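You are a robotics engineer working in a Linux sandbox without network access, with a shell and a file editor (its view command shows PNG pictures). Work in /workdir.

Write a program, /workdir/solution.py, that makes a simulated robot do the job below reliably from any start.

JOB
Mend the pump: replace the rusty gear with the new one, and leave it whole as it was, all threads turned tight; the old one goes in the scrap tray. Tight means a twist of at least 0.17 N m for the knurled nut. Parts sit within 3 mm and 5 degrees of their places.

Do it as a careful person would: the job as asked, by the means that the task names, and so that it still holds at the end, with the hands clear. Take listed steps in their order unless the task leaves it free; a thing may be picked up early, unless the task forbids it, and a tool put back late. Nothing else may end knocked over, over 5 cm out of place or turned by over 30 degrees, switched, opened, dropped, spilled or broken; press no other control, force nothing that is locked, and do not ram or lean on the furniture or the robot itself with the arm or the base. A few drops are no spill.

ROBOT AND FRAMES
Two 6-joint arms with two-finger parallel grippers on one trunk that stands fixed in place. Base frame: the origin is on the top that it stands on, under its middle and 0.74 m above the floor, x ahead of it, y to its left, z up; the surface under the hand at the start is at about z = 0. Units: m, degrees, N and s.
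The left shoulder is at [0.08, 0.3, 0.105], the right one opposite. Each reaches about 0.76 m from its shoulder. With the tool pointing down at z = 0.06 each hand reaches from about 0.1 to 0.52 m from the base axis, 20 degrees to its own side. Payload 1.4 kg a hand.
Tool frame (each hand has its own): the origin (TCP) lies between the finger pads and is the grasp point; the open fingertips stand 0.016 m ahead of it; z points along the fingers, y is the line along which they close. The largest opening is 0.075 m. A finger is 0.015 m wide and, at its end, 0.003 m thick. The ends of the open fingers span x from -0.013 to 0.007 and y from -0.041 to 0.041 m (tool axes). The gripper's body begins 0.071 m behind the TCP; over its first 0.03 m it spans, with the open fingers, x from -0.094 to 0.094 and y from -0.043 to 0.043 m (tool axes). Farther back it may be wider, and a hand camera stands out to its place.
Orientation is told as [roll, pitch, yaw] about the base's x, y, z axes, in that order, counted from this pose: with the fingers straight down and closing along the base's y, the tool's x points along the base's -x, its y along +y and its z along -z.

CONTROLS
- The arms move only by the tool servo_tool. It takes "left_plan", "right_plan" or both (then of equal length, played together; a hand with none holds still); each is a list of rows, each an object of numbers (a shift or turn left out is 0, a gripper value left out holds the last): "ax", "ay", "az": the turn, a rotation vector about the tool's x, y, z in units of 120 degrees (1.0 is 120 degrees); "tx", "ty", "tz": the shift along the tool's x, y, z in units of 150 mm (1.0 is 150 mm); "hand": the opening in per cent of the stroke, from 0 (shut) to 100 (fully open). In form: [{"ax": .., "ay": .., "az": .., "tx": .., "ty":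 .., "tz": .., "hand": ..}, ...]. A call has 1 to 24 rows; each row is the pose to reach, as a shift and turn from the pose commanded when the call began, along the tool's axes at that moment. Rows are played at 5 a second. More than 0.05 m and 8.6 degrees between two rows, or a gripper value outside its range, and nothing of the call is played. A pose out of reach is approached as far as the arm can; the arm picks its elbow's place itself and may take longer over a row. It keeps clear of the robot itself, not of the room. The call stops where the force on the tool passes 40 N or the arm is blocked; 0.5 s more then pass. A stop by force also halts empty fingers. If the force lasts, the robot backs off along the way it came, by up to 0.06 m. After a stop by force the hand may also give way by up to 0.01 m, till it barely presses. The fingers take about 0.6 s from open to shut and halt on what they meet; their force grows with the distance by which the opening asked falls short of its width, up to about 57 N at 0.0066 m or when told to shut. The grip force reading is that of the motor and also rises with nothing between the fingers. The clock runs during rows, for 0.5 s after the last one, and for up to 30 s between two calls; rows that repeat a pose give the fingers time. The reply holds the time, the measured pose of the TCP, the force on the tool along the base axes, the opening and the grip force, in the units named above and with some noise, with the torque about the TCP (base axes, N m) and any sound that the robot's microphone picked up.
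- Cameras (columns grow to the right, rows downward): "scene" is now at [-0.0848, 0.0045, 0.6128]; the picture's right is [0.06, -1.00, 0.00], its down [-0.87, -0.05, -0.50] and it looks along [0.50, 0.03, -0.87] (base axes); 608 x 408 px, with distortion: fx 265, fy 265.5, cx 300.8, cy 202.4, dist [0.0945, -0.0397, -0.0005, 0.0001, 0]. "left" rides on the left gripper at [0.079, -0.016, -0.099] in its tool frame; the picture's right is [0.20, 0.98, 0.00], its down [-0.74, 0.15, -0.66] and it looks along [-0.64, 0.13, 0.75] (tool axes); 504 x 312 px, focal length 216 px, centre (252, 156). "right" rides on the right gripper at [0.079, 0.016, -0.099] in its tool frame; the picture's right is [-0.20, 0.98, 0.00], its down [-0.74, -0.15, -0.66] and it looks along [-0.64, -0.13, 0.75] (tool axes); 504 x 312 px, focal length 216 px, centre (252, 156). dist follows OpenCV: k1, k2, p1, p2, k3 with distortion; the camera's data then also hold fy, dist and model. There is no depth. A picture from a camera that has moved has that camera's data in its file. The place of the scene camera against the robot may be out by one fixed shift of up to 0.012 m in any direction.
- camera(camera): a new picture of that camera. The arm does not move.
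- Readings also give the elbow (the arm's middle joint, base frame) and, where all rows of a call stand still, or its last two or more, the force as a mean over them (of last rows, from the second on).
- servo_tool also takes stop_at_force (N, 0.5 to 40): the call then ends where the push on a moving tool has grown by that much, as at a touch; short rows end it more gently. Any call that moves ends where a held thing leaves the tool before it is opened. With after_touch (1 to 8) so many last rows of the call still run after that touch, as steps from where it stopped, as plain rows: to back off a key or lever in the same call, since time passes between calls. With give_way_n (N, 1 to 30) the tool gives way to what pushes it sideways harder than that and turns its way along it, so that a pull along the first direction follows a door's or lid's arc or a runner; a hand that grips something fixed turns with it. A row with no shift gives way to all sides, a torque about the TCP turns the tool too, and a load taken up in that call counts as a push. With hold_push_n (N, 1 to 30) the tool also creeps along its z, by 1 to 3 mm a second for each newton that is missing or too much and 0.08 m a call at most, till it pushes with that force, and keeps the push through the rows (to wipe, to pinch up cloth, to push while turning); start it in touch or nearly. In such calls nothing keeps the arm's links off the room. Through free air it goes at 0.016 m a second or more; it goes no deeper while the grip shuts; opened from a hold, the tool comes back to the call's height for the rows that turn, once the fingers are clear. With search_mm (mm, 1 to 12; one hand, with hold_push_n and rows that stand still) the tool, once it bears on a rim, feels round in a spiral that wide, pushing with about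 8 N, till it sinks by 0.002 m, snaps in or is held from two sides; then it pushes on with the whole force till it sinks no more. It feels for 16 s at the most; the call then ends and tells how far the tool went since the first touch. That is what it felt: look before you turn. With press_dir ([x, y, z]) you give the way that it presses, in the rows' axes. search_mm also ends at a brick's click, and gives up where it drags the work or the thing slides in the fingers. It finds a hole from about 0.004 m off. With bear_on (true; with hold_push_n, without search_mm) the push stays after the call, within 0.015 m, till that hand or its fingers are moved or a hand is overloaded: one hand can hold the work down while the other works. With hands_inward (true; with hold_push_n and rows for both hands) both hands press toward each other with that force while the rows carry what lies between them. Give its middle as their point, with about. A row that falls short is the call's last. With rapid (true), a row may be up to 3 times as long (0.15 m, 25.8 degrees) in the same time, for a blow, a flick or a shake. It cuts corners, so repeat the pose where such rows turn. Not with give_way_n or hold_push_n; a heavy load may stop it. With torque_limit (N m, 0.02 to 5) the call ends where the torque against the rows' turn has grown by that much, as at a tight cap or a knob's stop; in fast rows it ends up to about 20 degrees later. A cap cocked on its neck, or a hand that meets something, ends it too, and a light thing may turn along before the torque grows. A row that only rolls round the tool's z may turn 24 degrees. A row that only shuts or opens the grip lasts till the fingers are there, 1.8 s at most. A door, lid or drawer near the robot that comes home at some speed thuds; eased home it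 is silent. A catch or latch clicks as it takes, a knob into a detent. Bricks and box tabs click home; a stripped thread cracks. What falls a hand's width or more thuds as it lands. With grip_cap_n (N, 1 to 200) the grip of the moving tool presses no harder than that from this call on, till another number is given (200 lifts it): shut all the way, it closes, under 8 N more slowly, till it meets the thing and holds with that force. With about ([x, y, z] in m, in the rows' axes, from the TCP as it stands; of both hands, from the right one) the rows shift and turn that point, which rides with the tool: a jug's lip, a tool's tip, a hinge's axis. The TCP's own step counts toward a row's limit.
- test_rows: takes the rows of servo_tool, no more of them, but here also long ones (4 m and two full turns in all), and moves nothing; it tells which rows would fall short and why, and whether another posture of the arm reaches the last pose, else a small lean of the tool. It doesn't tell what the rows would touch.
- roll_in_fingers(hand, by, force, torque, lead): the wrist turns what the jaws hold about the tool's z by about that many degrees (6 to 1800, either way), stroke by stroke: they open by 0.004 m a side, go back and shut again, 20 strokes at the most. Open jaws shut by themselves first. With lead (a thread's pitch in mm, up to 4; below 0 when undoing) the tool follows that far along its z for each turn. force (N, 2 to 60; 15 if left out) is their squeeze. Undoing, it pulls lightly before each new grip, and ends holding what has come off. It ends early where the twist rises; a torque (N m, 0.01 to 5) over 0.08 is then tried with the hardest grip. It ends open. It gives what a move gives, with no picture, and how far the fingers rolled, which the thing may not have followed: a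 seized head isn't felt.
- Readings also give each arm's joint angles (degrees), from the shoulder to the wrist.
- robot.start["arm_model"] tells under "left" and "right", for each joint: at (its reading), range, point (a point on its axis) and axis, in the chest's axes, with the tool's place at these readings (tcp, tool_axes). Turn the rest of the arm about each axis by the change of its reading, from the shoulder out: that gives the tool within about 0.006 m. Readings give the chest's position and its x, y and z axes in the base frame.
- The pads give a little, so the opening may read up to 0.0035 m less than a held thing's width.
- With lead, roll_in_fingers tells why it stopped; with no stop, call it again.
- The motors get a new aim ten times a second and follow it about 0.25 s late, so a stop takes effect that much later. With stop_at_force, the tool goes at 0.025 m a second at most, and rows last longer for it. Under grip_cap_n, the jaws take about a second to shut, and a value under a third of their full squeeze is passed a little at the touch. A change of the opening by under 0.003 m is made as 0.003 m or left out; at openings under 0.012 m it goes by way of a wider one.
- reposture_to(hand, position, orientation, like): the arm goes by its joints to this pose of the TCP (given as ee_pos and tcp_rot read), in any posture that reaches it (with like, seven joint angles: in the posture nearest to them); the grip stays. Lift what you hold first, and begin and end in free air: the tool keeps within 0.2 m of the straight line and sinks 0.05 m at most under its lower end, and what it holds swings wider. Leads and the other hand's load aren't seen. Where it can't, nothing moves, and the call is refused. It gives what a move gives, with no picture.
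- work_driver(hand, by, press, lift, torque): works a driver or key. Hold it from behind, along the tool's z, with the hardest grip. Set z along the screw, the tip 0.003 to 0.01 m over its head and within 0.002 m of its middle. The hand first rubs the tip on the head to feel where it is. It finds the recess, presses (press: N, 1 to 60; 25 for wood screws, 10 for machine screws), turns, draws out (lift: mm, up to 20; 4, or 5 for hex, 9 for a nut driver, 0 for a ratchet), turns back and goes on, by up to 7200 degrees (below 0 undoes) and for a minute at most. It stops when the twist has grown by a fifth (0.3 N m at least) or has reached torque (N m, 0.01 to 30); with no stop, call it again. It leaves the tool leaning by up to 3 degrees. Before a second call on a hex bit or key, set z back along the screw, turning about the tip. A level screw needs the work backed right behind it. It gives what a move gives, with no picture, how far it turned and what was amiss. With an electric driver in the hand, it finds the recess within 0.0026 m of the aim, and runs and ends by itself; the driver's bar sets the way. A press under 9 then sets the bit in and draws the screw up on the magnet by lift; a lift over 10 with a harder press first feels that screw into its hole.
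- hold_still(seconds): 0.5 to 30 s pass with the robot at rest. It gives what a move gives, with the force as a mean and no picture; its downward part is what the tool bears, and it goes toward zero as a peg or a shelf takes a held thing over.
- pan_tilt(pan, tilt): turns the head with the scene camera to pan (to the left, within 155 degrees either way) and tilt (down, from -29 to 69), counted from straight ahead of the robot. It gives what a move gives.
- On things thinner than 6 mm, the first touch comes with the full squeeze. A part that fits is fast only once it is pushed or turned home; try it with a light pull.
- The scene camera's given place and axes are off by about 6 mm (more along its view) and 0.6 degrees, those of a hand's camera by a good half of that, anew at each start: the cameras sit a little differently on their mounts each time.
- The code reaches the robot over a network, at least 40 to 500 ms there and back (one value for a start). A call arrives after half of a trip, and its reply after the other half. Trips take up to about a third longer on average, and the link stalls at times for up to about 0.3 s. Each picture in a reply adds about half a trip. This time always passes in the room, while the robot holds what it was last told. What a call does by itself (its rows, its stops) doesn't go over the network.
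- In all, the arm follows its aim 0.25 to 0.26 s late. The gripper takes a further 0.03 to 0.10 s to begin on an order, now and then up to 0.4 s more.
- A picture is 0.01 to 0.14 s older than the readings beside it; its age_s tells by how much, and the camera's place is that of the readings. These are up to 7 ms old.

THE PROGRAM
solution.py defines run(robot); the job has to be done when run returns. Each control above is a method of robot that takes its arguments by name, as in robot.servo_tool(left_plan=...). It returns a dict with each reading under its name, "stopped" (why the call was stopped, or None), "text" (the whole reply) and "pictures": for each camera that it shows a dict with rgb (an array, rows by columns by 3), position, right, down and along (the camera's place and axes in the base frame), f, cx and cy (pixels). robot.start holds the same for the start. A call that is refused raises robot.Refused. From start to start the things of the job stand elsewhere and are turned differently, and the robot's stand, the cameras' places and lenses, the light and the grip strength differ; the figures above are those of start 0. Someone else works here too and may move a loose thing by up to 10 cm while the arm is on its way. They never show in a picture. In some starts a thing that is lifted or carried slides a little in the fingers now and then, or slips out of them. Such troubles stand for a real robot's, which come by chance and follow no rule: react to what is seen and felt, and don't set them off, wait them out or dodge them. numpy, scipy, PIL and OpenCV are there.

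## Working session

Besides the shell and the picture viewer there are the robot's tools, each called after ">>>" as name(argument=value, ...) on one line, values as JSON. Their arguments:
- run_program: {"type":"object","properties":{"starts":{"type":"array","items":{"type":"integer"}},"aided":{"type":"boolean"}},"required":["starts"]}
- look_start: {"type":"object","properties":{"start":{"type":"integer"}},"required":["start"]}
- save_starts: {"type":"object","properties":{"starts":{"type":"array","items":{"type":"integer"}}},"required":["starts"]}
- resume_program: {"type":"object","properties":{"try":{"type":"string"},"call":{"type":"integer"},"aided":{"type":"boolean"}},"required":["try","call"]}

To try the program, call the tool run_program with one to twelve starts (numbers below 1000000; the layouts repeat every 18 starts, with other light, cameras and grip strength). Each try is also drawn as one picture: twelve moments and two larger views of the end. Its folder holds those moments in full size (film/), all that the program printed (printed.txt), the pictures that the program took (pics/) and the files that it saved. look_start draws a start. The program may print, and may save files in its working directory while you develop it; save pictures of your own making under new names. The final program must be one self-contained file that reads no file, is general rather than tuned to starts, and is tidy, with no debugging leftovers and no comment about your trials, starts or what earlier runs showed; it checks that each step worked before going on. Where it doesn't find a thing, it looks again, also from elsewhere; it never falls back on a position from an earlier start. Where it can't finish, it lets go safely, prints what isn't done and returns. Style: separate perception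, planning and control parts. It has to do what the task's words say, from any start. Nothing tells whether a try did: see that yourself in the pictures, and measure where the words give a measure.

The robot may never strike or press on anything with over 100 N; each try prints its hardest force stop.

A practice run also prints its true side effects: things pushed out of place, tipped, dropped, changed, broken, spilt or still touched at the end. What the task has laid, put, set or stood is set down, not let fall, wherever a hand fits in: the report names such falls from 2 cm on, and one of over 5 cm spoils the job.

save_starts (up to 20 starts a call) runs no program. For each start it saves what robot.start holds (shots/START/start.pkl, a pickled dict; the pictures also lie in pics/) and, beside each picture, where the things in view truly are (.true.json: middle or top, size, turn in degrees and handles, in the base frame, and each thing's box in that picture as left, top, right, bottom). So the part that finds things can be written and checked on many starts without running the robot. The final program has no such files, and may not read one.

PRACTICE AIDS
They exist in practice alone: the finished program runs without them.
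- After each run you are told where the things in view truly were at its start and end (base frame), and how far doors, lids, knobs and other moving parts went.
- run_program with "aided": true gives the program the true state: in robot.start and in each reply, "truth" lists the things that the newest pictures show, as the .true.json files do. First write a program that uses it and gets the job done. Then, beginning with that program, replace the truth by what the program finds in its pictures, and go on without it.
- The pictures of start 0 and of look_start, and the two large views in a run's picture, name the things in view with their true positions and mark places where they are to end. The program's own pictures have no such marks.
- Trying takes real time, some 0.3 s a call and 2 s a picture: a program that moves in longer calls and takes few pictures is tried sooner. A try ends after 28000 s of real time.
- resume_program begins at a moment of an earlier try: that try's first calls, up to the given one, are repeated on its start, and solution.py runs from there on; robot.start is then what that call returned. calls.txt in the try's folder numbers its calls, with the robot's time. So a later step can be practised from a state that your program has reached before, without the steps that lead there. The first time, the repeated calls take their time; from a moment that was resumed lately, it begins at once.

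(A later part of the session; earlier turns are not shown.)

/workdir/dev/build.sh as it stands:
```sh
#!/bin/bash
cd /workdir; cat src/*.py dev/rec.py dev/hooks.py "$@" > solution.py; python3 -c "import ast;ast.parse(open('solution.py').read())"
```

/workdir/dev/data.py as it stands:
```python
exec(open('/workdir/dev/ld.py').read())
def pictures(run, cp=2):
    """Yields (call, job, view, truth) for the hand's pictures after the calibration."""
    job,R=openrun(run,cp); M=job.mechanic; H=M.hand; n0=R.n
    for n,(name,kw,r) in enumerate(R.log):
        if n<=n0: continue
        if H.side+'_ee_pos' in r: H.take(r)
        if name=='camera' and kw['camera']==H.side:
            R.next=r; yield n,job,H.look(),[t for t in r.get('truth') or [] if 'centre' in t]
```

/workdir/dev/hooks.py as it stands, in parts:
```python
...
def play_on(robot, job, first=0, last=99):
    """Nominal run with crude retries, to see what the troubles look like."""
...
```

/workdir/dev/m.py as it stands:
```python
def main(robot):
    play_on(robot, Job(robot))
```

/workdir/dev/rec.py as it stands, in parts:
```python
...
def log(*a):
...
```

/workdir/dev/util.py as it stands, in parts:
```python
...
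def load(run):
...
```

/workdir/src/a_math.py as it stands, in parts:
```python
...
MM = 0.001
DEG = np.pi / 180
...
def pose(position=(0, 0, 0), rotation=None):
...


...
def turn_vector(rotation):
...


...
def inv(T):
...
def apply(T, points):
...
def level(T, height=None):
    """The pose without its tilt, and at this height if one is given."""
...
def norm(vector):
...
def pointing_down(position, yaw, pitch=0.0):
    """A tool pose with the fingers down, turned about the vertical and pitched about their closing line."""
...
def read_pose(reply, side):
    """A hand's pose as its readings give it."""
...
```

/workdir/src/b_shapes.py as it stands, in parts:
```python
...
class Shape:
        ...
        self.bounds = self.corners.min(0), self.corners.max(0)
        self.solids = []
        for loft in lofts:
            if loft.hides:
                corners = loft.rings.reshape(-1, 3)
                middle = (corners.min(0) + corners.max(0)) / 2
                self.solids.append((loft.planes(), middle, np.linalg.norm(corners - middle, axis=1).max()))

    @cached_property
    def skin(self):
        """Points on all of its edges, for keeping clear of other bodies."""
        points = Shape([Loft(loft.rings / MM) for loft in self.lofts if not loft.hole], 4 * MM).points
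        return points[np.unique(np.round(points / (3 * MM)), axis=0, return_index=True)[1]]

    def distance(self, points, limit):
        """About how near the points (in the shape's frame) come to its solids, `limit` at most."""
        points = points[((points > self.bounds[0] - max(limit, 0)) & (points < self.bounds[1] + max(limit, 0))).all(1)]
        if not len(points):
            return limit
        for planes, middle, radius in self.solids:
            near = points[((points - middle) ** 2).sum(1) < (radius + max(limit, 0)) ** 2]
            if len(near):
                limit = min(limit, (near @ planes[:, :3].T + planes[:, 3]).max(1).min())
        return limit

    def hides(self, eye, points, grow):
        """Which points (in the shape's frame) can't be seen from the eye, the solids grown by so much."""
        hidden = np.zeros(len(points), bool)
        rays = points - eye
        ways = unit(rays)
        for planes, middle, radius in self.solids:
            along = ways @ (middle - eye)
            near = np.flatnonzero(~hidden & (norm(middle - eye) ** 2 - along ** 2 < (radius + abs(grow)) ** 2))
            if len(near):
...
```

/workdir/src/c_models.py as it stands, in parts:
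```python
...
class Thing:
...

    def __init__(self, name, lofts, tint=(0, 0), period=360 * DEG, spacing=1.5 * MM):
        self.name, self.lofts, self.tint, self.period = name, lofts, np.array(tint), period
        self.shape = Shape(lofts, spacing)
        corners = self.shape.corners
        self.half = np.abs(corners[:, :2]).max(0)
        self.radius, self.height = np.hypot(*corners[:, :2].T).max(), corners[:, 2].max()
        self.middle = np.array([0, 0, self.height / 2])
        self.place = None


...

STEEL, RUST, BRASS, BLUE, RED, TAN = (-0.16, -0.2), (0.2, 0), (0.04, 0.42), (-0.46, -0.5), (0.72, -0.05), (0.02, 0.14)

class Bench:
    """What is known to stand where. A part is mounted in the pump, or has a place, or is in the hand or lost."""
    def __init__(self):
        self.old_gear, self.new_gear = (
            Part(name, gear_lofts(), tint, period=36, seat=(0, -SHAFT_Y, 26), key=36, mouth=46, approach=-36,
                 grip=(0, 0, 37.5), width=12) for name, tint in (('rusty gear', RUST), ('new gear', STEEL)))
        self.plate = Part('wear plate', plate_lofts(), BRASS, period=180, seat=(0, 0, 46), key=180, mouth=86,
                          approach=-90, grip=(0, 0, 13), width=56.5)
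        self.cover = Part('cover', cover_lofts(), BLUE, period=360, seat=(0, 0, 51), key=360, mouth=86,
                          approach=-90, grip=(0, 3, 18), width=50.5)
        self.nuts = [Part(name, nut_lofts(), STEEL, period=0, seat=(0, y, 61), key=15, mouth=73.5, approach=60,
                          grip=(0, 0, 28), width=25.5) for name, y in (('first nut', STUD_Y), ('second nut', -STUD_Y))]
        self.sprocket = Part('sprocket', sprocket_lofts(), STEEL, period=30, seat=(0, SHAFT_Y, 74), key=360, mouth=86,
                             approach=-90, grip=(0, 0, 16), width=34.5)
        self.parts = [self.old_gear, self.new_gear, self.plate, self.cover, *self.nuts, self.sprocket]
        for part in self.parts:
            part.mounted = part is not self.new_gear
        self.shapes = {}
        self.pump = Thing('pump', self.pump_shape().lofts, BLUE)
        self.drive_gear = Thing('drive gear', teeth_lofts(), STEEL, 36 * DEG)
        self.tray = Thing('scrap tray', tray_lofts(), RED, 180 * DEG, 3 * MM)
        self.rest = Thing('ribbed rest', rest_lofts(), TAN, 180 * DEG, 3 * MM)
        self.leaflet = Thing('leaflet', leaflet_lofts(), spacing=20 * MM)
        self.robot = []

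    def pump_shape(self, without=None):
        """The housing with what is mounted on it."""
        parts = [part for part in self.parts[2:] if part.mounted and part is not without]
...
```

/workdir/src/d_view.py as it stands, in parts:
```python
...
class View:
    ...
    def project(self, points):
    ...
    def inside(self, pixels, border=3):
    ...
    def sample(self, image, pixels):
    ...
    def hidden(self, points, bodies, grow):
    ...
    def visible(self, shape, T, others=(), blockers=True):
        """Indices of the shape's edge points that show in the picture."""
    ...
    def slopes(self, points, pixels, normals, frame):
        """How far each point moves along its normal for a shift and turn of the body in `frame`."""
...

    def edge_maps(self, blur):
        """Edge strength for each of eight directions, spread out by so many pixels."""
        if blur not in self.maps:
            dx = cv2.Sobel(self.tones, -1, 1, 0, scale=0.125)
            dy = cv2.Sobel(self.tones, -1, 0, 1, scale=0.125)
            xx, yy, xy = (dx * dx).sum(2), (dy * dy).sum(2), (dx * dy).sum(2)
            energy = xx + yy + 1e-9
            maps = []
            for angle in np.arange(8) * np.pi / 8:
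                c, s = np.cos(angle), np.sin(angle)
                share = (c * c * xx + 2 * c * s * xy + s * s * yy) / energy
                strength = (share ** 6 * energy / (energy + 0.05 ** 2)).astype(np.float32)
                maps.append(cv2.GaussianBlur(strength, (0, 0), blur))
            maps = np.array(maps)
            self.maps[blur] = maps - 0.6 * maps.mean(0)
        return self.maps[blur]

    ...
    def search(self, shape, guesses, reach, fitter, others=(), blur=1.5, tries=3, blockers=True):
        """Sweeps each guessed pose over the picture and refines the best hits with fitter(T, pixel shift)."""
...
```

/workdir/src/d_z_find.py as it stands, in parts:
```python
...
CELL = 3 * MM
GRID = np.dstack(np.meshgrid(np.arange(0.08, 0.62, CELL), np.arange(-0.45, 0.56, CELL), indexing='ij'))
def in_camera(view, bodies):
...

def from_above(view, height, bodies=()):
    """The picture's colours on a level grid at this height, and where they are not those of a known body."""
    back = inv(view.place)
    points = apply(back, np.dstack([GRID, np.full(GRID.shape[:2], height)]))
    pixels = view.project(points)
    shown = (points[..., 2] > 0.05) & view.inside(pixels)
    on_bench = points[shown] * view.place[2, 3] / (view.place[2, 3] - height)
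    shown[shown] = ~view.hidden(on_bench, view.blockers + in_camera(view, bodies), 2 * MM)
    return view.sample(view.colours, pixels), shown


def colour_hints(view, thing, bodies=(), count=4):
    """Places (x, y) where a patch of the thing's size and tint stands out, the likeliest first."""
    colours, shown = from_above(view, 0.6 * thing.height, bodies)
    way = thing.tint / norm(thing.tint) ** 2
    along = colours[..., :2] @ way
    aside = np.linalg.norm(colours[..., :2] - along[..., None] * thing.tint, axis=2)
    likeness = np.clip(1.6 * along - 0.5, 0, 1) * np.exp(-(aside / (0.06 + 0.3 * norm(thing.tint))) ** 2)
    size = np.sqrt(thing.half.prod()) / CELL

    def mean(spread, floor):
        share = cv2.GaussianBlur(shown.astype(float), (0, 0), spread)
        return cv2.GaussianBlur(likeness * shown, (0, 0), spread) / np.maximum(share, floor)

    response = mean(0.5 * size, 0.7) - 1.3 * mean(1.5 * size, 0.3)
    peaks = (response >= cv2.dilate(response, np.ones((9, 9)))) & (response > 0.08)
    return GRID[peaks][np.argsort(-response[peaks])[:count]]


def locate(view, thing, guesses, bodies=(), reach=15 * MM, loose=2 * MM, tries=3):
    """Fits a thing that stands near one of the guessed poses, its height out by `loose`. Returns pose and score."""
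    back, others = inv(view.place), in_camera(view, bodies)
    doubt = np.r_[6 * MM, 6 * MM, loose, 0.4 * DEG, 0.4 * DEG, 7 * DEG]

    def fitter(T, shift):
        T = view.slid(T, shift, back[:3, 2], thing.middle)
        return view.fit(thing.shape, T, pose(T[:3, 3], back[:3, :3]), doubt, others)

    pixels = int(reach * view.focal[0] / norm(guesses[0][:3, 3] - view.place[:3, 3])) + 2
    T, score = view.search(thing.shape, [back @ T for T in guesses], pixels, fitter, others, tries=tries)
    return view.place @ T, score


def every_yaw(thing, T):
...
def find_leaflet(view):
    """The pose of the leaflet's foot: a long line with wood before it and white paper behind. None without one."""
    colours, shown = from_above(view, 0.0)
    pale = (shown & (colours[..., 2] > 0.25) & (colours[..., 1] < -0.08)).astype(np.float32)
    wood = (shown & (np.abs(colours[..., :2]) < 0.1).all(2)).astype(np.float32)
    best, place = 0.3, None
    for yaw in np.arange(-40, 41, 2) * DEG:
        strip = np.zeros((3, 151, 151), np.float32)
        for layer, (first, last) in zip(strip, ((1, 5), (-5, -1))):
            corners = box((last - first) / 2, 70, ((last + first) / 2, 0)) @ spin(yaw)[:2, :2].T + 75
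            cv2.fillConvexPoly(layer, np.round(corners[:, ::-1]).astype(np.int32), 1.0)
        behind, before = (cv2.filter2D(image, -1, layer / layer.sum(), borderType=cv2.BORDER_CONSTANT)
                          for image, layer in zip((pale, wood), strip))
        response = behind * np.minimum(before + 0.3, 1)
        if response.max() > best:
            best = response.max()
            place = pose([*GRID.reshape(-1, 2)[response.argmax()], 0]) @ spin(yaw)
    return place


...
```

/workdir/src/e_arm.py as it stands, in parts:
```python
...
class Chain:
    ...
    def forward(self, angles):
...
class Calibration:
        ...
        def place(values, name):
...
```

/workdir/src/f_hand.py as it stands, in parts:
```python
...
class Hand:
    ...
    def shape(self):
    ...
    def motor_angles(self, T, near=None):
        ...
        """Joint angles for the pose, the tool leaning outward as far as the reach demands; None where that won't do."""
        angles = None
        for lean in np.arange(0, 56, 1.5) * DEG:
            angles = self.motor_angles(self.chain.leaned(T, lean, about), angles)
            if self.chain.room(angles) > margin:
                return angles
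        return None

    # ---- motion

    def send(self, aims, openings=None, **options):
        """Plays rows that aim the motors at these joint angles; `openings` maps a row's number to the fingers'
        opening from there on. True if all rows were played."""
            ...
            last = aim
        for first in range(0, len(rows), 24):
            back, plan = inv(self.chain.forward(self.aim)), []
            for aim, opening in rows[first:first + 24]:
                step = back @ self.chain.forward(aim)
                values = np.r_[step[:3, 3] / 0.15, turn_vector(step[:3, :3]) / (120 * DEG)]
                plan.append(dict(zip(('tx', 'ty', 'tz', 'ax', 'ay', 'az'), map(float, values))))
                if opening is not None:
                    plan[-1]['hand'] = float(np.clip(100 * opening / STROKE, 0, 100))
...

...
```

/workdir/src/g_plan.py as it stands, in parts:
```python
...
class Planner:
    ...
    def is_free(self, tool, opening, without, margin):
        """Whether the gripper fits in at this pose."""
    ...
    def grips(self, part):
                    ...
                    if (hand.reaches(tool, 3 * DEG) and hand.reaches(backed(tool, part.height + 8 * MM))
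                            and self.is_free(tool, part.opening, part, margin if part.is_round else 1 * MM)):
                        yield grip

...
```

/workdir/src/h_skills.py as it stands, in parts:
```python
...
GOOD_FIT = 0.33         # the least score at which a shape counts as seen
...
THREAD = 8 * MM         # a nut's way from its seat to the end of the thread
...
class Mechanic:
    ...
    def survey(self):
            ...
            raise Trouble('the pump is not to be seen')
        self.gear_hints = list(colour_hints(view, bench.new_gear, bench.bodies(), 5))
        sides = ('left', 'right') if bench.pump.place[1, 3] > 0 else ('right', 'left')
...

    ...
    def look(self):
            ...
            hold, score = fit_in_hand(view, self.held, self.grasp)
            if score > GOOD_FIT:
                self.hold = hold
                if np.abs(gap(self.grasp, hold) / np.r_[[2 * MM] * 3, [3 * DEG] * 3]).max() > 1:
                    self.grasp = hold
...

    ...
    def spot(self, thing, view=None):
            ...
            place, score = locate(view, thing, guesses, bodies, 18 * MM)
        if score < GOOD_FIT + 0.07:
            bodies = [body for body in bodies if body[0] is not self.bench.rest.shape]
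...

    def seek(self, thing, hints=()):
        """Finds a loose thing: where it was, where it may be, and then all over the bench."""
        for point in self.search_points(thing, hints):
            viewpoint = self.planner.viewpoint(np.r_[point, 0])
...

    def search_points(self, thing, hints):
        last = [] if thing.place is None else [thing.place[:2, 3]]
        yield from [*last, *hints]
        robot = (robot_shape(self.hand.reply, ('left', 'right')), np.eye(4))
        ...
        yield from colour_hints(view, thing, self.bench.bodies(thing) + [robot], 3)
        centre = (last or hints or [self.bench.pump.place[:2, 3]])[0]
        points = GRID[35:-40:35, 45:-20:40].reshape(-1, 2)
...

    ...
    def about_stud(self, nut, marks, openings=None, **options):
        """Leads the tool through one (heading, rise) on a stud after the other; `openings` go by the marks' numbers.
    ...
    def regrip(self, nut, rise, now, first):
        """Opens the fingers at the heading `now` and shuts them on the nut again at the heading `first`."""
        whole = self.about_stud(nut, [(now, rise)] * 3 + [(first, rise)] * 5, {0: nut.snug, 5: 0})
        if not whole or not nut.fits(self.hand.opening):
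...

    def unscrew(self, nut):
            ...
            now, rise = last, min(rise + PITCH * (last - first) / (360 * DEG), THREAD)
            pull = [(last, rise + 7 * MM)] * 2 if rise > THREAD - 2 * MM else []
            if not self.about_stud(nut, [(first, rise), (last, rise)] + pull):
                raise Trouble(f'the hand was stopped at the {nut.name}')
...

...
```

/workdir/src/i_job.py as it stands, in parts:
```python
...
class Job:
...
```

View /tmp/a.png

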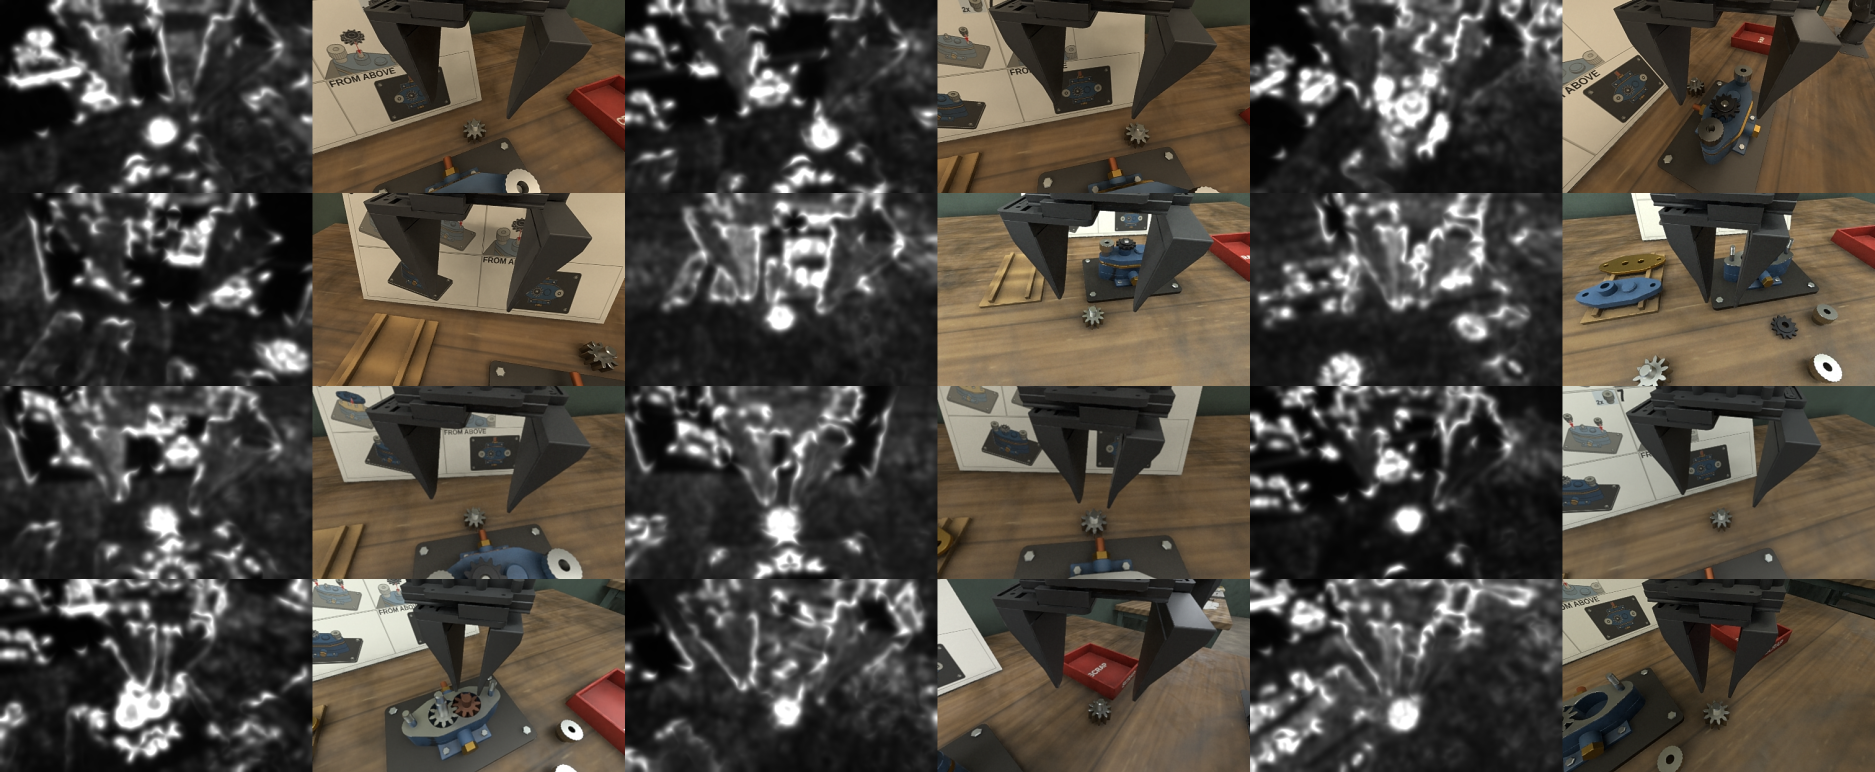

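```bash
cd /workdir && python3 - <<'E'
p='src/d_view.py'; s=open(p).read()
s=s.replace('''    def edge_maps(self, blur):
        """Edge strength for each of eight directions, spread out by so many pixels."""
        if blur not in self.maps:
            dx = cv2.Sobel(self.tones, -1, 1, 0, scale=0.125)
            dy = cv2.Sobel(self.tones, -1, 0, 1, scale=0.125)
            xx, yy, xy = (dx * dx).sum(2), (dy * dy).sum(2), (dx * dy).sum(2)
''','''    @cached_property
    def gradients(self):
        """The products xx, yy and xy of the tones' slopes."""
        dx = cv2.Sobel(self.tones, -1, 1, 0, scale=0.125)
        dy = cv2.Sobel(self.tones, -1, 0, 1, scale=0.125)
        return (dx * dx).sum(2), (dy * dy).sum(2), (dx * dy).sum(2)

    @cached_property
    def grain(self):
        """Like the gradients, but all clear edges count alike."""
        xx, yy, xy = self.gradients
        return cv2.GaussianBlur(np.dstack([xx, yy, xy]) / (xx + yy + 0.06 ** 2)[..., None], (0, 0), 1.2)

    def edge_maps(self, blur):
        """Edge strength for each of eight directions, spread out by so many pixels."""
        if blur not in self.maps:
            xx, yy, xy = self.gradients
''')
open(p,'w').write(s)
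p='src/d_z_find.py'; s=open(p).read()
i=s.index("def from_above"); j=s.index("def locate")
s=s[:i]+'''def from_above(view, height, bodies=()):
    """The pixels of a level grid at this height, and which of them show neither a known body nor the robot."""
    points = apply(inv(view.place), np.dstack([GRID, np.full(GRID.shape[:2], height)]))
    pixels = view.project(points)
    shown = (points[..., 2] > 0.05) & view.inside(pixels)
    on_bench = points[shown] * view.place[2, 3] / (view.place[2, 3] - height)
    shown[shown] = ~view.hidden(on_bench, view.blockers + in_camera(view, bodies), 3 * MM)
    return pixels, shown


def hints(view, thing, bodies=(), count=4):
    """Places (x, y) where a patch of the thing's size stands out, the likeliest first: by its tint, or, as steel
    mirrors the colours round it, by edges that run all ways."""
    pixels, shown = from_above(view, 0.6 * thing.height, bodies)
    size = np.sqrt(thing.half.prod()) / CELL

    def mean(values, spread, floor):
        share = cv2.GaussianBlur(shown.astype(float), (0, 0), spread)
        return cv2.GaussianBlur(values * shown, (0, 0), spread) / np.maximum(share, floor)

    if thing.tint is None:
        xx, yy, xy = (mean(values, 0.8 * size, 0.7) for values in view.sample(view.grain, pixels).transpose(2, 0, 1))
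        response = 2 * ((xx + yy) / 2 - np.hypot((xx - yy) / 2, xy))
    else:
        colours = view.sample(view.colours, pixels)[..., :2]
        along = colours @ thing.tint / norm(thing.tint) ** 2
        aside = np.linalg.norm(colours - along[..., None] * thing.tint, axis=2)
        likeness = np.clip(1.6 * along - 0.5, 0, 1) * np.exp(-(aside / (0.06 + 0.3 * norm(thing.tint))) ** 2)
        response = mean(likeness, 0.5 * size, 0.7) - 1.3 * mean(likeness, 1.5 * size, 0.3)
    peaks = (response >= cv2.dilate(response, np.ones((9, 9)))) & (response > 0.08)
    return GRID[peaks][np.argsort(-response[peaks])[:count]]


'''+s[j:]
s=s.replace("colour_hints(","hints(")
s=s.replace("    colours, shown = from_above(view, 0.0)\n","    pixels, shown = from_above(view, 0.0)\n    colours = view.sample(view.colours, pixels)\n")
open(p,'w').write(s)
p='src/h_skills.py'; s=open(p).read()
s=s.replace("colour_hints(","hints(").replace("def seek(self, thing, hints=())","def seek(self, thing, leads=())").replace("search_points(thing, hints)","search_points(thing, leads)").replace("def search_points(self, thing, hints)","def search_points(self, thing, leads)").replace("[*last, *hints]","[*last, *leads]").replace("last or hints or","last or leads or")
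open(p,'w').write(s)
p='src/c_models.py'; s=open(p).read()
s=s.replace("self.name, self.lofts, self.tint, self.period = name, lofts, np.array(tint), period","self.name, self.lofts, self.period = name, lofts, period\n        self.tint = None if tint is None else np.array(tint)")
s=s.replace("tint=(0, 0), period","tint=None, period").replace("STEEL, RUST, BRASS, BLUE, RED, TAN = (-0.16, -0.2),","STEEL, RUST, BRASS, BLUE, RED, TAN = None,")
open(p,'w').write(s)
E
dev/build.sh dev/m.py
cat > /tmp/t2.py <<'E'
exec(open('/workdir/dev/data.py').read())
import time
B0=Bench()
names={'new gear':B0.new_gear,'knurled nut':B0.nuts[0],'drive sprocket':B0.sprocket}
rows=[]
for run in sys.argv[1].split(','):
    k=0
    for n,job,v,tr in pictures(run):
        B=job.bench; B.shapes={}
        pc=[t for t in tr if t['name']=='long drive gear' or t['name']=='pump cover']
        loose=[t for t in tr if t['name'] in names and t['foot_top_z'][0]<0.002]
        if not loose: continue
        k+=1
        if k%2 and '7' not in run[-1]: continue
        st=[t for t in R0(run) if t['name']=='pump cover'][0] if False else None
        off=OFF.setdefault(run,None) if False else None
        bodies=B.bodies()
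        import json
        p0=[t for t in json.load(open(f"/workdir/shots/{run.split('start')[1]}/pics/000_scene.true.json"))['things'] if t['name']=='pump cover'][0]['centre']
        off=B.pump.place[:2,3]-p0[:2]
        for name,part in names.items():
            T=[np.array(t['centre'][:2])+off for t in loose if t['name']==name]
            # in view?
            vis=[p for p in T if len(v.visible(part.shape,inv(v.place)@pose([*p,0]),in_camera(v,bodies)))>0.6*len(v.visible(part.shape,inv(v.place)@pose([*p,0]),(),False))>30]
            t0=time.time(); hs=hints(v,part,bodies,6); fs=[locate(v,part,every_yaw(part,pose([x,y,0])),bodies,10*MM+.3*part.radius) for x,y in hs]
            tag=lambda P: next((t['name'] for t in tr if norm(np.array(t['centre'][:2])+off-P[:2,3])<0.018 and t['name'] in (*names,'rusty gear')),'-')
            res=[(tag(P),round(s,2),round(norm(P[:3,3]-v.place[:3,3])*1e3)) for P,s in fs]
            rows.append((run,n,name,len(vis),[round(norm(np.r_[p,0]-v.place[:3,3])*1e3) for p in vis],res))
pickle.dump(rows,open(f'/tmp/rows_{sys.argv[2]}.pkl','wb'))
E
(python3 /tmp/t2.py 023_start1,023_start7,023_start9 a & python3 /tmp/t2.py 023_start3,023_start5,023_start4 b; wait) 2>&1 | tail
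cat > /tmp/t3.py <<'E'
import pickle,numpy as np
rows=pickle.load(open('/tmp/rows_a.pkl','rb'))+pickle.load(open('/tmp/rows_b.pkl','rb'))
for name in ('new gear','knurled nut','drive sprocket'):
    print('==',name)
    tr=[(d,s,k) for r in rows if r[2]==name for k,(t,s,d) in enumerate(r[5]) if t==name]
    for lo,hi in ((0,200),(200,260),(260,330),(330,900)):
        S=[s for d,s,k in tr if lo<=d<hi]; F=[(s,t,r[0][-1],r[1]) for r in rows if r[2]==name for t,s,d in r[5] if t!=name and lo<=d<hi]
        want=sum(1 for r in rows if r[2]==name for d in r[4] if lo<=d<hi)
        print(lo,hi,'want',want,'true',len(S),np.percentile(S,[0,10,50,90]).round(2) if S else '', 'false',len(F),sorted(F)[::-1][:6])
    print('ranks',np.bincount([k for d,s,k in tr]))
E
python3 /tmp/t3.py
```

```text
== new gear
0 200 want 5 true 7 [0.14 0.27 0.42 0.6 ] false 54 [(0.18, 'drive sprocket', '1', 65), (0.16, '-', '1', 65), (0.15, 'drive sprocket', '1', 320), (0.14, 'drive sprocket', '9', 66), (0.13, 'drive sprocket', '3', 310), (0.13, 'drive sprocket', '3', 246)]
200 260 want 11 true 13 [0.2  0.42 0.5  0.57] false 129 [(0.41, 'rusty gear', '4', 239), (0.4, 'rusty gear', '1', 327), (0.23, '-', '3', 156), (0.21, '-', '5', 162), (0.21, '-', '4', 306), (0.2, '-', '7', 40)]
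260 330 want 9 true 8 [0.38 0.4  0.44 0.5 ] false 109 [(0.46, 'rusty gear', '1', 178), (0.45, 'rusty gear', '4', 235), (0.45, 'rusty gear', '1', 186), (0.43, 'rusty gear', '1', 320), (0.33, '-', '7', 24), (0.26, '-', '7', 24)]
330 900 want 0 true 1 [0.29 0.29 0.29 0.29] false 169 [(0.33, '-', '4', 223), (0.29, '-', '1', 255), (0.27, '-', '3', 177), (0.26, '-', '7', 28), (0.25, '-', '7', 28), (0.24, '-', '1', 15)]
ranks [23  2  3  0  1]
== knurled nut
0 200 want 16 true 21 [0.19 0.24 0.67 0.74] false 58 [(0.42, '-', '3', 187), (0.38, '-', '3', 146), (0.37, '-', '5', 152), (0.37, '-', '1', 146), (0.32, 'drive sprocket', '5', 115), (0.32, '-', '3', 194)]
200 260 want 17 true 19 [0.64 0.67 0.71 0.76] false 121 [(0.41, '-', '3', 214), (0.41, '-', '3', 187), (0.4, '-', '3', 146), (0.39, '-', '3', 194), (0.38, '-', '1', 196), (0.37, '-', '4', 187)]
260 330 want 14 true 13 [0.69 0.71 0.75 0.77] false 138 [(0.35, 'drive sprocket', '3', 72), (0.33, 'new gear', '7', 26), (0.32, '-', '1', 208), (0.32, '-', '1', 208), (0.3, 'drive sprocket', '9', 76), (0.3, 'drive sprocket', '4', 71)]
330 900 want 0 true 0  false 190 [(0.41, '-', '1', 15), (0.4, '-', '7', 38), (0.35, '-', '3', 224), (0.34, 'rusty gear', '1', 255), (0.33, '-', '7', 16), (0.32, '-', '7', 16)]
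ranks [ 8 21 12  9  2  1]
== drive sprocket
0 200 want 16 true 16 [0.41 0.44 0.52 0.63] false 42 [(0.22, 'new gear', '3', 63), (0.2, 'new gear', '3', 173), (0.19, '-', '1', 327), (0.18, 'new gear', '4', 172), (0.18, 'new gear', '1', 174), (0.18, 'new gear', '1', 167)]
200 260 want 22 true 26 [0.18 0.47 0.52 0.6 ] false 101 [(0.24, 'new gear', '5', 115), (0.24, 'new gear', '3', 30), (0.23, '-', '1', 156), (0.21, 'rusty gear', '4', 306), (0.21, 'new gear', '4', 165), (0.21, '-', '4', 239)]
260 330 want 6 true 6 [0.46 0.46 0.5  0.55] false 135 [(0.28, '-', '7', 28), (0.27, 'rusty gear', '1', 186), (0.26, 'rusty gear', '1', 178), (0.25, '-', '4', 30), (0.25, '-', '1', 385), (0.23, 'new gear', '7', 40)]
330 900 want 0 true 0  false 185 [(0.4, '-', '7', 16), (0.39, '-', '7', 26), (0.37, '-', '7', 16), (0.29, '-', '4', 223), (0.29, '-', '3', 177), (0.28, '-', '5', 115)]
ranks [18 23  6  1]
```

```bash
cd /workdir && cat > dev/m.py <<'E'
def main(robot):
    global _robot; _robot = robot
    back = inv(read_pose(robot.start, 'left')); foot = np.array([0.06, 0.3]); out = []
    def test(Ts, tag):
        plan = []
        for T in Ts:
            step = back @ T
            plan.append(dict(zip(('tx', 'ty', 'tz', 'ax', 'ay', 'az'), map(float, np.r_[step[:3, 3] / 0.15, turn_vector(step[:3, :3]) / (120 * DEG)]))))
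        try: t = robot.test_rows(left_plan=plan)['text']
        except robot.Refused as e: t = 'REFUSED ' + str(e)
        log(tag, t[:330]); out.append((tag, Ts, t))
    for z in (0.016, 0.04, 0.09):
        for b in (0, -60):
            for h in (-110, -90, -60, -30, 0, 30, 60, 90, 110):
                if b and h not in (-90, 0, 90): continue
                test([pointing_down([*(foot + r * np.array([np.cos(b * DEG), np.sin(b * DEG)])), z], (b + h) * DEG) for r in 0.24 - 0.007 * np.arange(24)], ('own', z, b, h))
    for z in (0.02, 0.1):
        for a in (-30, 0, 30):
            for h in (-90, -45, 0, 45, 90):
                P = [np.array([r * np.cos(a * DEG), r * np.sin(a * DEG), z]) for r in 0.24 - 0.008 * np.arange(24)]
                test([pointing_down(p, np.arctan2(p[1] - .3, p[0] - .06) + h * DEG) for p in P], ('mast', z, a, h))
    _pickle.dump(out, open('tests.pkl', 'wb'))
E
dev/build.sh dev/m.py
```

```text
(no output)
```

>>> run_program(starts=[5], aided=true)

```text
start 5: the program ran to its end; ended at 13 s after 66 calls; force stops 0; side effects: none; picture: runs/024_start5/film.png
truly, at the start (base frame, m): new gear middle [0.239, 0.238, 0.018], turned -14.0 degrees; brass wear plate middle [0.34, 0.15, 0.049], turned -90.0 degrees; pump cover middle [0.34, 0.15, 0.062], turned -90.0 degrees; knurled nut middle [0.34, 0.2, 0.073], turned -90.0 degrees; knurled nut middle [0.34, 0.1, 0.073], turned -90.0 degrees; drive sprocket middle [0.34, 0.165, 0.079], turned -90.0 degrees; scrap tray top [0.36, -0.16, 0.004], turned -90.0 degrees; ribbed rest middle [0.37, 0.385, 0.009], turned -90.0 degrees; scrap tray middle [0.36, -0.16, 0.015], turned -90.0 degrees; leaflet middle [0.616, 0.18, 0.133], turned -94.0 degrees
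truly, at the end (base frame, m): new gear middle [0.239, 0.238, 0.018], turned -14.0 degrees; brass wear plate middle [0.34, 0.15, 0.049], turned -90.0 degrees; pump cover middle [0.34, 0.15, 0.062], turned -90.0 degrees; knurled nut middle [0.34, 0.2, 0.073], turned -90.0 degrees; knurled nut middle [0.34, 0.1, 0.073], turned -90.0 degrees; drive sprocket middle [0.34, 0.165, 0.079], turned -90.0 degrees; scrap tray top [0.36, -0.16, 0.004], turned -90.0 degrees; ribbed rest middle [0.37, 0.385, 0.009], turned -90.0 degrees; scrap tray middle [0.36, -0.16, 0.015], turned -90.0 degrees; leaflet middle [0.616, 0.18, 0.133], turned -94.0 degrees
```

```bash
cd /workdir && head -c 3000 runs/024_start5/log.txt
```

```text
1 ('own', 0.016, 0, -110) left hand would fall short: row 16, 17, 18, 19, 20, 21, 22, 23, 24 (row 16: the arm would meet the robot's body; short by 0.003 m and 0.0 degrees; no clear posture reaches the last pose from here)
2 ('own', 0.016, 0, -90) left hand would fall short: row 18, 19, 20, 21, 22, 23, 24 (row 18: the arm would meet the robot's body; short by 0.005 m and 0.0 degrees; no clear posture reaches the last pose from here)
3 ('own', 0.016, 0, -60) left hand would fall short: row 20, 21, 22, 23, 24 (row 20: the arm would meet the robot's body; short by 0.009 m and 0.0 degrees; no clear posture reaches the last pose from here)
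4 ('own', 0.016, 0, -30) left hand would fall short: row 14, 15, 16, 17, 18, 19, 20, 21, 22, 23, 24 (row 14: the arm would meet the robot's body; short by 0.008 m and 0.0 degrees; no clear posture reaches the last pose from here)
5 ('own', 0.016, 0, 0) left hand would fall short: row 13, 14, 15, 16, 17, 18, 19, 20, 21, 22, 23, 24 (row 13: the arm would meet the robot's body; short by 0.009 m and 0.0 degrees; no clear posture reaches the last pose from here)
6 ('own', 0.016, 0, 30) left hand would fall short: row 21, 22, 23, 24 (row 21: the arm would meet the robot's body; short by 0.009 m and 0.0 degrees; no clear posture reaches the last pose from here; it does with the tool turned by [4.0, 14.0, 0.0] degrees about the base axes)
7 ('own', 0.016, 0, 60) left hand would fall short: row 19, 20, 21, 22, 23, 24 (row 19: the arm would meet the robot's body; short by 0.003 m and 0.0 degrees; no clear posture reaches the last pose from here; it does with the tool turned by [-8.0, 29.0, 0.0] degrees about the base axes)
8 ('own', 0.016, 0, 90) left hand would fall short: row 18, 19, 20, 21, 22, 23, 24 (row 18: the arm would meet the robot's body; short by 0.009 m and 0.0 degrees; no clear posture reaches the last pose from here)
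9 ('own', 0.016, 0, 110) left hand would fall short: row 16, 17, 18, 19, 20, 21, 22, 23, 24 (row 16: the arm would meet the robot's body; short by 0.003 m and 0.0 degrees; no clear posture reaches the last pose from here)
10 ('own', 0.016, -60, -90) left hand would fall short: row 13, 14, 15, 16, 17, 18, 19, 20, 21, 22, 23, 24 (row 13: the arm would meet the robot's body; short by 0.004 m and 0.0 degrees; no clear posture reaches the last pose from here)
11 ('own', 0.016, -60, 0) left hand would fall short: row 13, 14, 15, 16, 17, 18, 19, 20, 21, 22, 23, 24 (row 13: the arm would meet the robot's body; short by 0.008 m and 0.0 degrees; no clear posture reaches the last pose from here)
12 ('own', 0.016, -60, 90) left hand would fall short: row 14, 15, 16, 17, 18, 19, 20, 21, 22, 23, 24 (row 14: the arm would meet the robot's body; short by 0.004 m and 0.0 degrees; no clear posture reaches the last pose from here)
13 ('own', 0.04, 0, -110) left hand would fall short: row 16, 17, 18, 19, 20, 21, 22, 23, 24 (row 16: the arm would meet the robot's body; short by 0.007 m and 0.0 degrees; no clear posture
```

```bash
cd /workdir && python3 - <<'E'
import pickle,re,numpy as np
for tag,Ts,t in pickle.load(open('runs/024_start5/tests.pkl','rb')):
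    m=re.search(r'\(row (\d+): ([^;]*); short by ([\d.]+)',t)
    if m:
        k=int(m[1])-1; p=Ts[k][:2,3]; r=np.hypot(*(p-(0.06,0.3))) if tag[0]=='own' else np.hypot(*p)
        print(tag,'first bad r',round(r*1e3),m[2][-12:],m[3],end=' | ')
    else: print(tag,t[:30],end=' | ')
    if tag[3] in(90,110) and not(tag[3]==90 and tag[2]==0 and tag[0]=='own'): print()
E
```

```text
('own', 0.016, 0, -110) first bad r 135 robot's body 0.003 | ('own', 0.016, 0, -90) first bad r 121 robot's body 0.005 | ('own', 0.016, 0, -60) first bad r 107 robot's body 0.009 | ('own', 0.016, 0, -30) first bad r 149 robot's body 0.008 | ('own', 0.016, 0, 0) first bad r 156 robot's body 0.009 | ('own', 0.016, 0, 30) first bad r 100 robot's body 0.009 | ('own', 0.016, 0, 60) first bad r 114 robot's body 0.003 | ('own', 0.016, 0, 90) first bad r 121 robot's body 0.009 | ('own', 0.016, 0, 110) first bad r 135 robot's body 0.003 | 
('own', 0.016, -60, -90) first bad r 156 robot's body 0.004 | ('own', 0.016, -60, 0) first bad r 156 robot's body 0.008 | ('own', 0.016, -60, 90) first bad r 149 robot's body 0.004 | 
('own', 0.04, 0, -110) first bad r 135 robot's body 0.007 | ('own', 0.04, 0, -90) first bad r 128 robot's body 0.004 | ('own', 0.04, 0, -60) first bad r 114 robot's body 0.008 | ('own', 0.04, 0, -30) first bad r 142 robot's body 0.01 | ('own', 0.04, 0, 0) first bad r 149 robot's body 0.009 | ('own', 0.04, 0, 30) first bad r 79 robot's body 0.007 | ('own', 0.04, 0, 60) first bad r 114 robot's body 0.006 | ('own', 0.04, 0, 90) first bad r 128 robot's body 0.005 | ('own', 0.04, 0, 110) first bad r 135 robot's body 0.007 | 
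('own', 0.04, -60, -90) first bad r 149 robot's body 0.004 | ('own', 0.04, -60, 0) first bad r 149 robot's body 0.008 | ('own', 0.04, -60, 90) first bad r 135 robot's body 0.008 | 
('own', 0.09, 0, -110) first bad r 121 robot's body 0.006 | ('own', 0.09, 0, -90) first bad r 107 robot's body 0.009 | ('own', 0.09, 0, -60) first bad r 107 robot's body 0.004 | ('own', 0.09, 0, -30) first bad r 93 robot's body 0.008 | ('own', 0.09, 0, 0) first bad r 107 robot's body 0.007 | ('own', 0.09, 0, 30) first bad r 79 robot's body 0.007 | ('own', 0.09, 0, 60) first bad r 107 robot's body 0.004 | ('own', 0.09, 0, 90) first bad r 114 robot's body 0.004 | ('own', 0.09, 0, 110) first bad r 121 robot's body 0.006 | 
('own', 0.09, -60, -90) first bad r 107 robot's body 0.009 | ('own', 0.09, -60, 0) first bad r 107 robot's body 0.007 | ('own', 0.09, -60, 90) first bad r 114 robot's body 0.004 | 
('mast', 0.02, -30, -90) first bad r 136 robot's body 0.007 | ('mast', 0.02, -30, -45) first bad r 104 robot's body 0.004 | ('mast', 0.02, -30, 0) first bad r 88 robot's body 0.007 | ('mast', 0.02, -30, 45) first bad r 104 robot's body 0.008 | ('mast', 0.02, -30, 90) first bad r 64 robot's body 0.007 | 
('mast', 0.02, 0, -90) first bad r 128 robot's body 0.004 | ('mast', 0.02, 0, -45) first bad r 112 robot's body 0.009 | ('mast', 0.02, 0, 0) first bad r 96 robot's body 0.01 | ('mast', 0.02, 0, 45) first bad r 72 robot's body 0.009 | ('mast', 0.02, 0, 90) first bad r 80 robot's body 0.009 | 
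('mast', 0.02, 30, -90) first bad r 128 robot's body 0.005 | ('mast', 0.02, 30, -45) first bad r 136 robot's body 0.01 | ('mast', 0.02, 30, 0) first bad r 104 robot's body 0.01 | ('mast', 0.02, 30, 45) first bad r 96 robot's body 0.007 | ('mast', 0.02, 30, 90) first bad r 104 robot's body 0.007 | 
('mast', 0.1, -30, -90) first bad r 104 robot's body 0.01 | ('mast', 0.1, -30, -45) first bad r 240 he shoulder) 0.033 | ('mast', 0.1, -30, 0) first bad r 240 he shoulder) 0.047 | ('mast', 0.1, -30, 45) first bad r 240 he shoulder) 0.024 | ('mast', 0.1, -30, 90) every row is in reach | 
('mast', 0.1, 0, -90) first bad r 88 robot's body 0.005 | ('mast', 0.1, 0, -45) first bad r 80 robot's body 0.008 | ('mast', 0.1, 0, 0) first bad r 72 robot's body 0.004 | ('mast', 0.1, 0, 45) every row is in reach | ('mast', 0.1, 0, 90) first bad r 64 robot's body 0.009 | 
('mast', 0.1, 30, -90) first bad r 96 robot's body 0.007 | ('mast', 0.1, 30, -45) first bad r 104 robot's body 0.008 | ('mast', 0.1, 30, 0) first bad r 72 robot's body 0.005 | ('mast', 0.1, 30, 45) first bad r 72 robot's body 0.003 | ('mast', 0.1, 30, 90) first bad r 80 robot's body 0.005 | 
```

```bash
cd /workdir && python3 - <<'E'
p='src/h_skills.py'; s=open(p).read()
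s=s.replace("""            pull = [(last, rise + 7 * MM)] * 2 if rise > THREAD - 2 * MM else []
            if not self.about_stud(nut, [(first, rise), (last, rise)] + pull):""","""            pull = 14 * MM if rise > THREAD - 1 * MM else 0
            if not self.about_stud(nut, [(first, rise), (last - 45 * DEG, rise), (last, rise + pull), (last, rise + pull)]):""")
s=s.replace("[(now, rise)] * 3 + [(first, rise)] * 5, {0: nut.snug, 5: 0})","[(now, rise)] * 3 + [(first, rise)] * 5, {1: nut.snug, 5: 0})")
s=s.replace("        if score < GOOD_FIT + 0.07:","        if score < thing.good_fit + 0.05:")
s=s.replace("""        if score > GOOD_FIT:
            thing.place = level(place)
        return score > GOOD_FIT""","""        if score > thing.good_fit:
            thing.place = level(place)
        return score > thing.good_fit""")
open(p,'w').write(s)
p='src/c_models.py'; s=open(p).read()
s=s.replace("        self.robot = []\n","""        self.robot = []
        for thing, score in zip((*self.parts, self.tray, self.rest), (0.34, 0.34, 0.5, 0.45, 0.48, 0.48, 0.35, 0.38, 0.35)):
            thing.good_fit = score
""")
open(p,'w').write(s)
p='src/f_hand.py'; s=open(p).read()
s=s.replace('''    # ---- motion
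''','''    def clears_body(self, T):
        """Near the arm's own foot or the mast, asks the robot whether it would go to this pose."""
        if norm(T[:2, 3] - self.chain.foot) > 0.2 and norm(T[:2, 3]) > 0.17:
            return True
        reply = self.robot.test_rows(**{self.side + '_plan': [self.row(self.motor_angles(T))]})
        return "robot's body" not in reply['text']

    # ---- motion

    def row(self, aim):
        step = inv(self.chain.forward(self.aim)) @ self.chain.forward(aim)
        values = np.r_[step[:3, 3] / 0.15, turn_vector(step[:3, :3]) / (120 * DEG)]
        return dict(zip(('tx', 'ty', 'tz', 'ax', 'ay', 'az'), map(float, values)))
''')
s=s.replace('''            back, plan = inv(self.chain.forward(self.aim)), []
            for aim, opening in rows[first:first + 24]:
                step = back @ self.chain.forward(aim)
                values = np.r_[step[:3, 3] / 0.15, turn_vector(step[:3, :3]) / (120 * DEG)]
                plan.append(dict(zip(('tx', 'ty', 'tz', 'ax', 'ay', 'az'), map(float, values))))
''','''            plan = []
            for aim, opening in rows[first:first + 24]:
                plan.append(self.row(aim))
''')
open(p,'w').write(s)
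p='src/g_plan.py'; s=open(p).read()
s=s.replace("and self.is_free(tool, part.opening, part, margin if part.is_round else 1 * MM)):","and self.is_free(tool, part.opening, part, margin if part.is_round else 1 * MM)\n                            and hand.clears_body(tool)):")
open(p,'w').write(s)
E
cat > dev/m.py <<'E'
def main(robot):
    play_on(robot, Job(robot))
E
dev/build.sh dev/m.py; python3 dev/t_scene.py 2>&1 | tail -5
```

```text
Traceback (most recent call last):
  File "/workdir/dev/t_scene.py", line 6, in <module>
    tray=Thing('tray',tray_lofts(),RED,180*DEG,3*MM); rest=Thing('rest',rest_lofts(),TAN,180*DEG,3*MM); gear=make_gear('g',STEEL); leaf=Thing('l',leaflet_lofts(),spacing=.02)
                                                                                                             ^^^^^^^^^
NameError: name 'make_gear' is not defined
```

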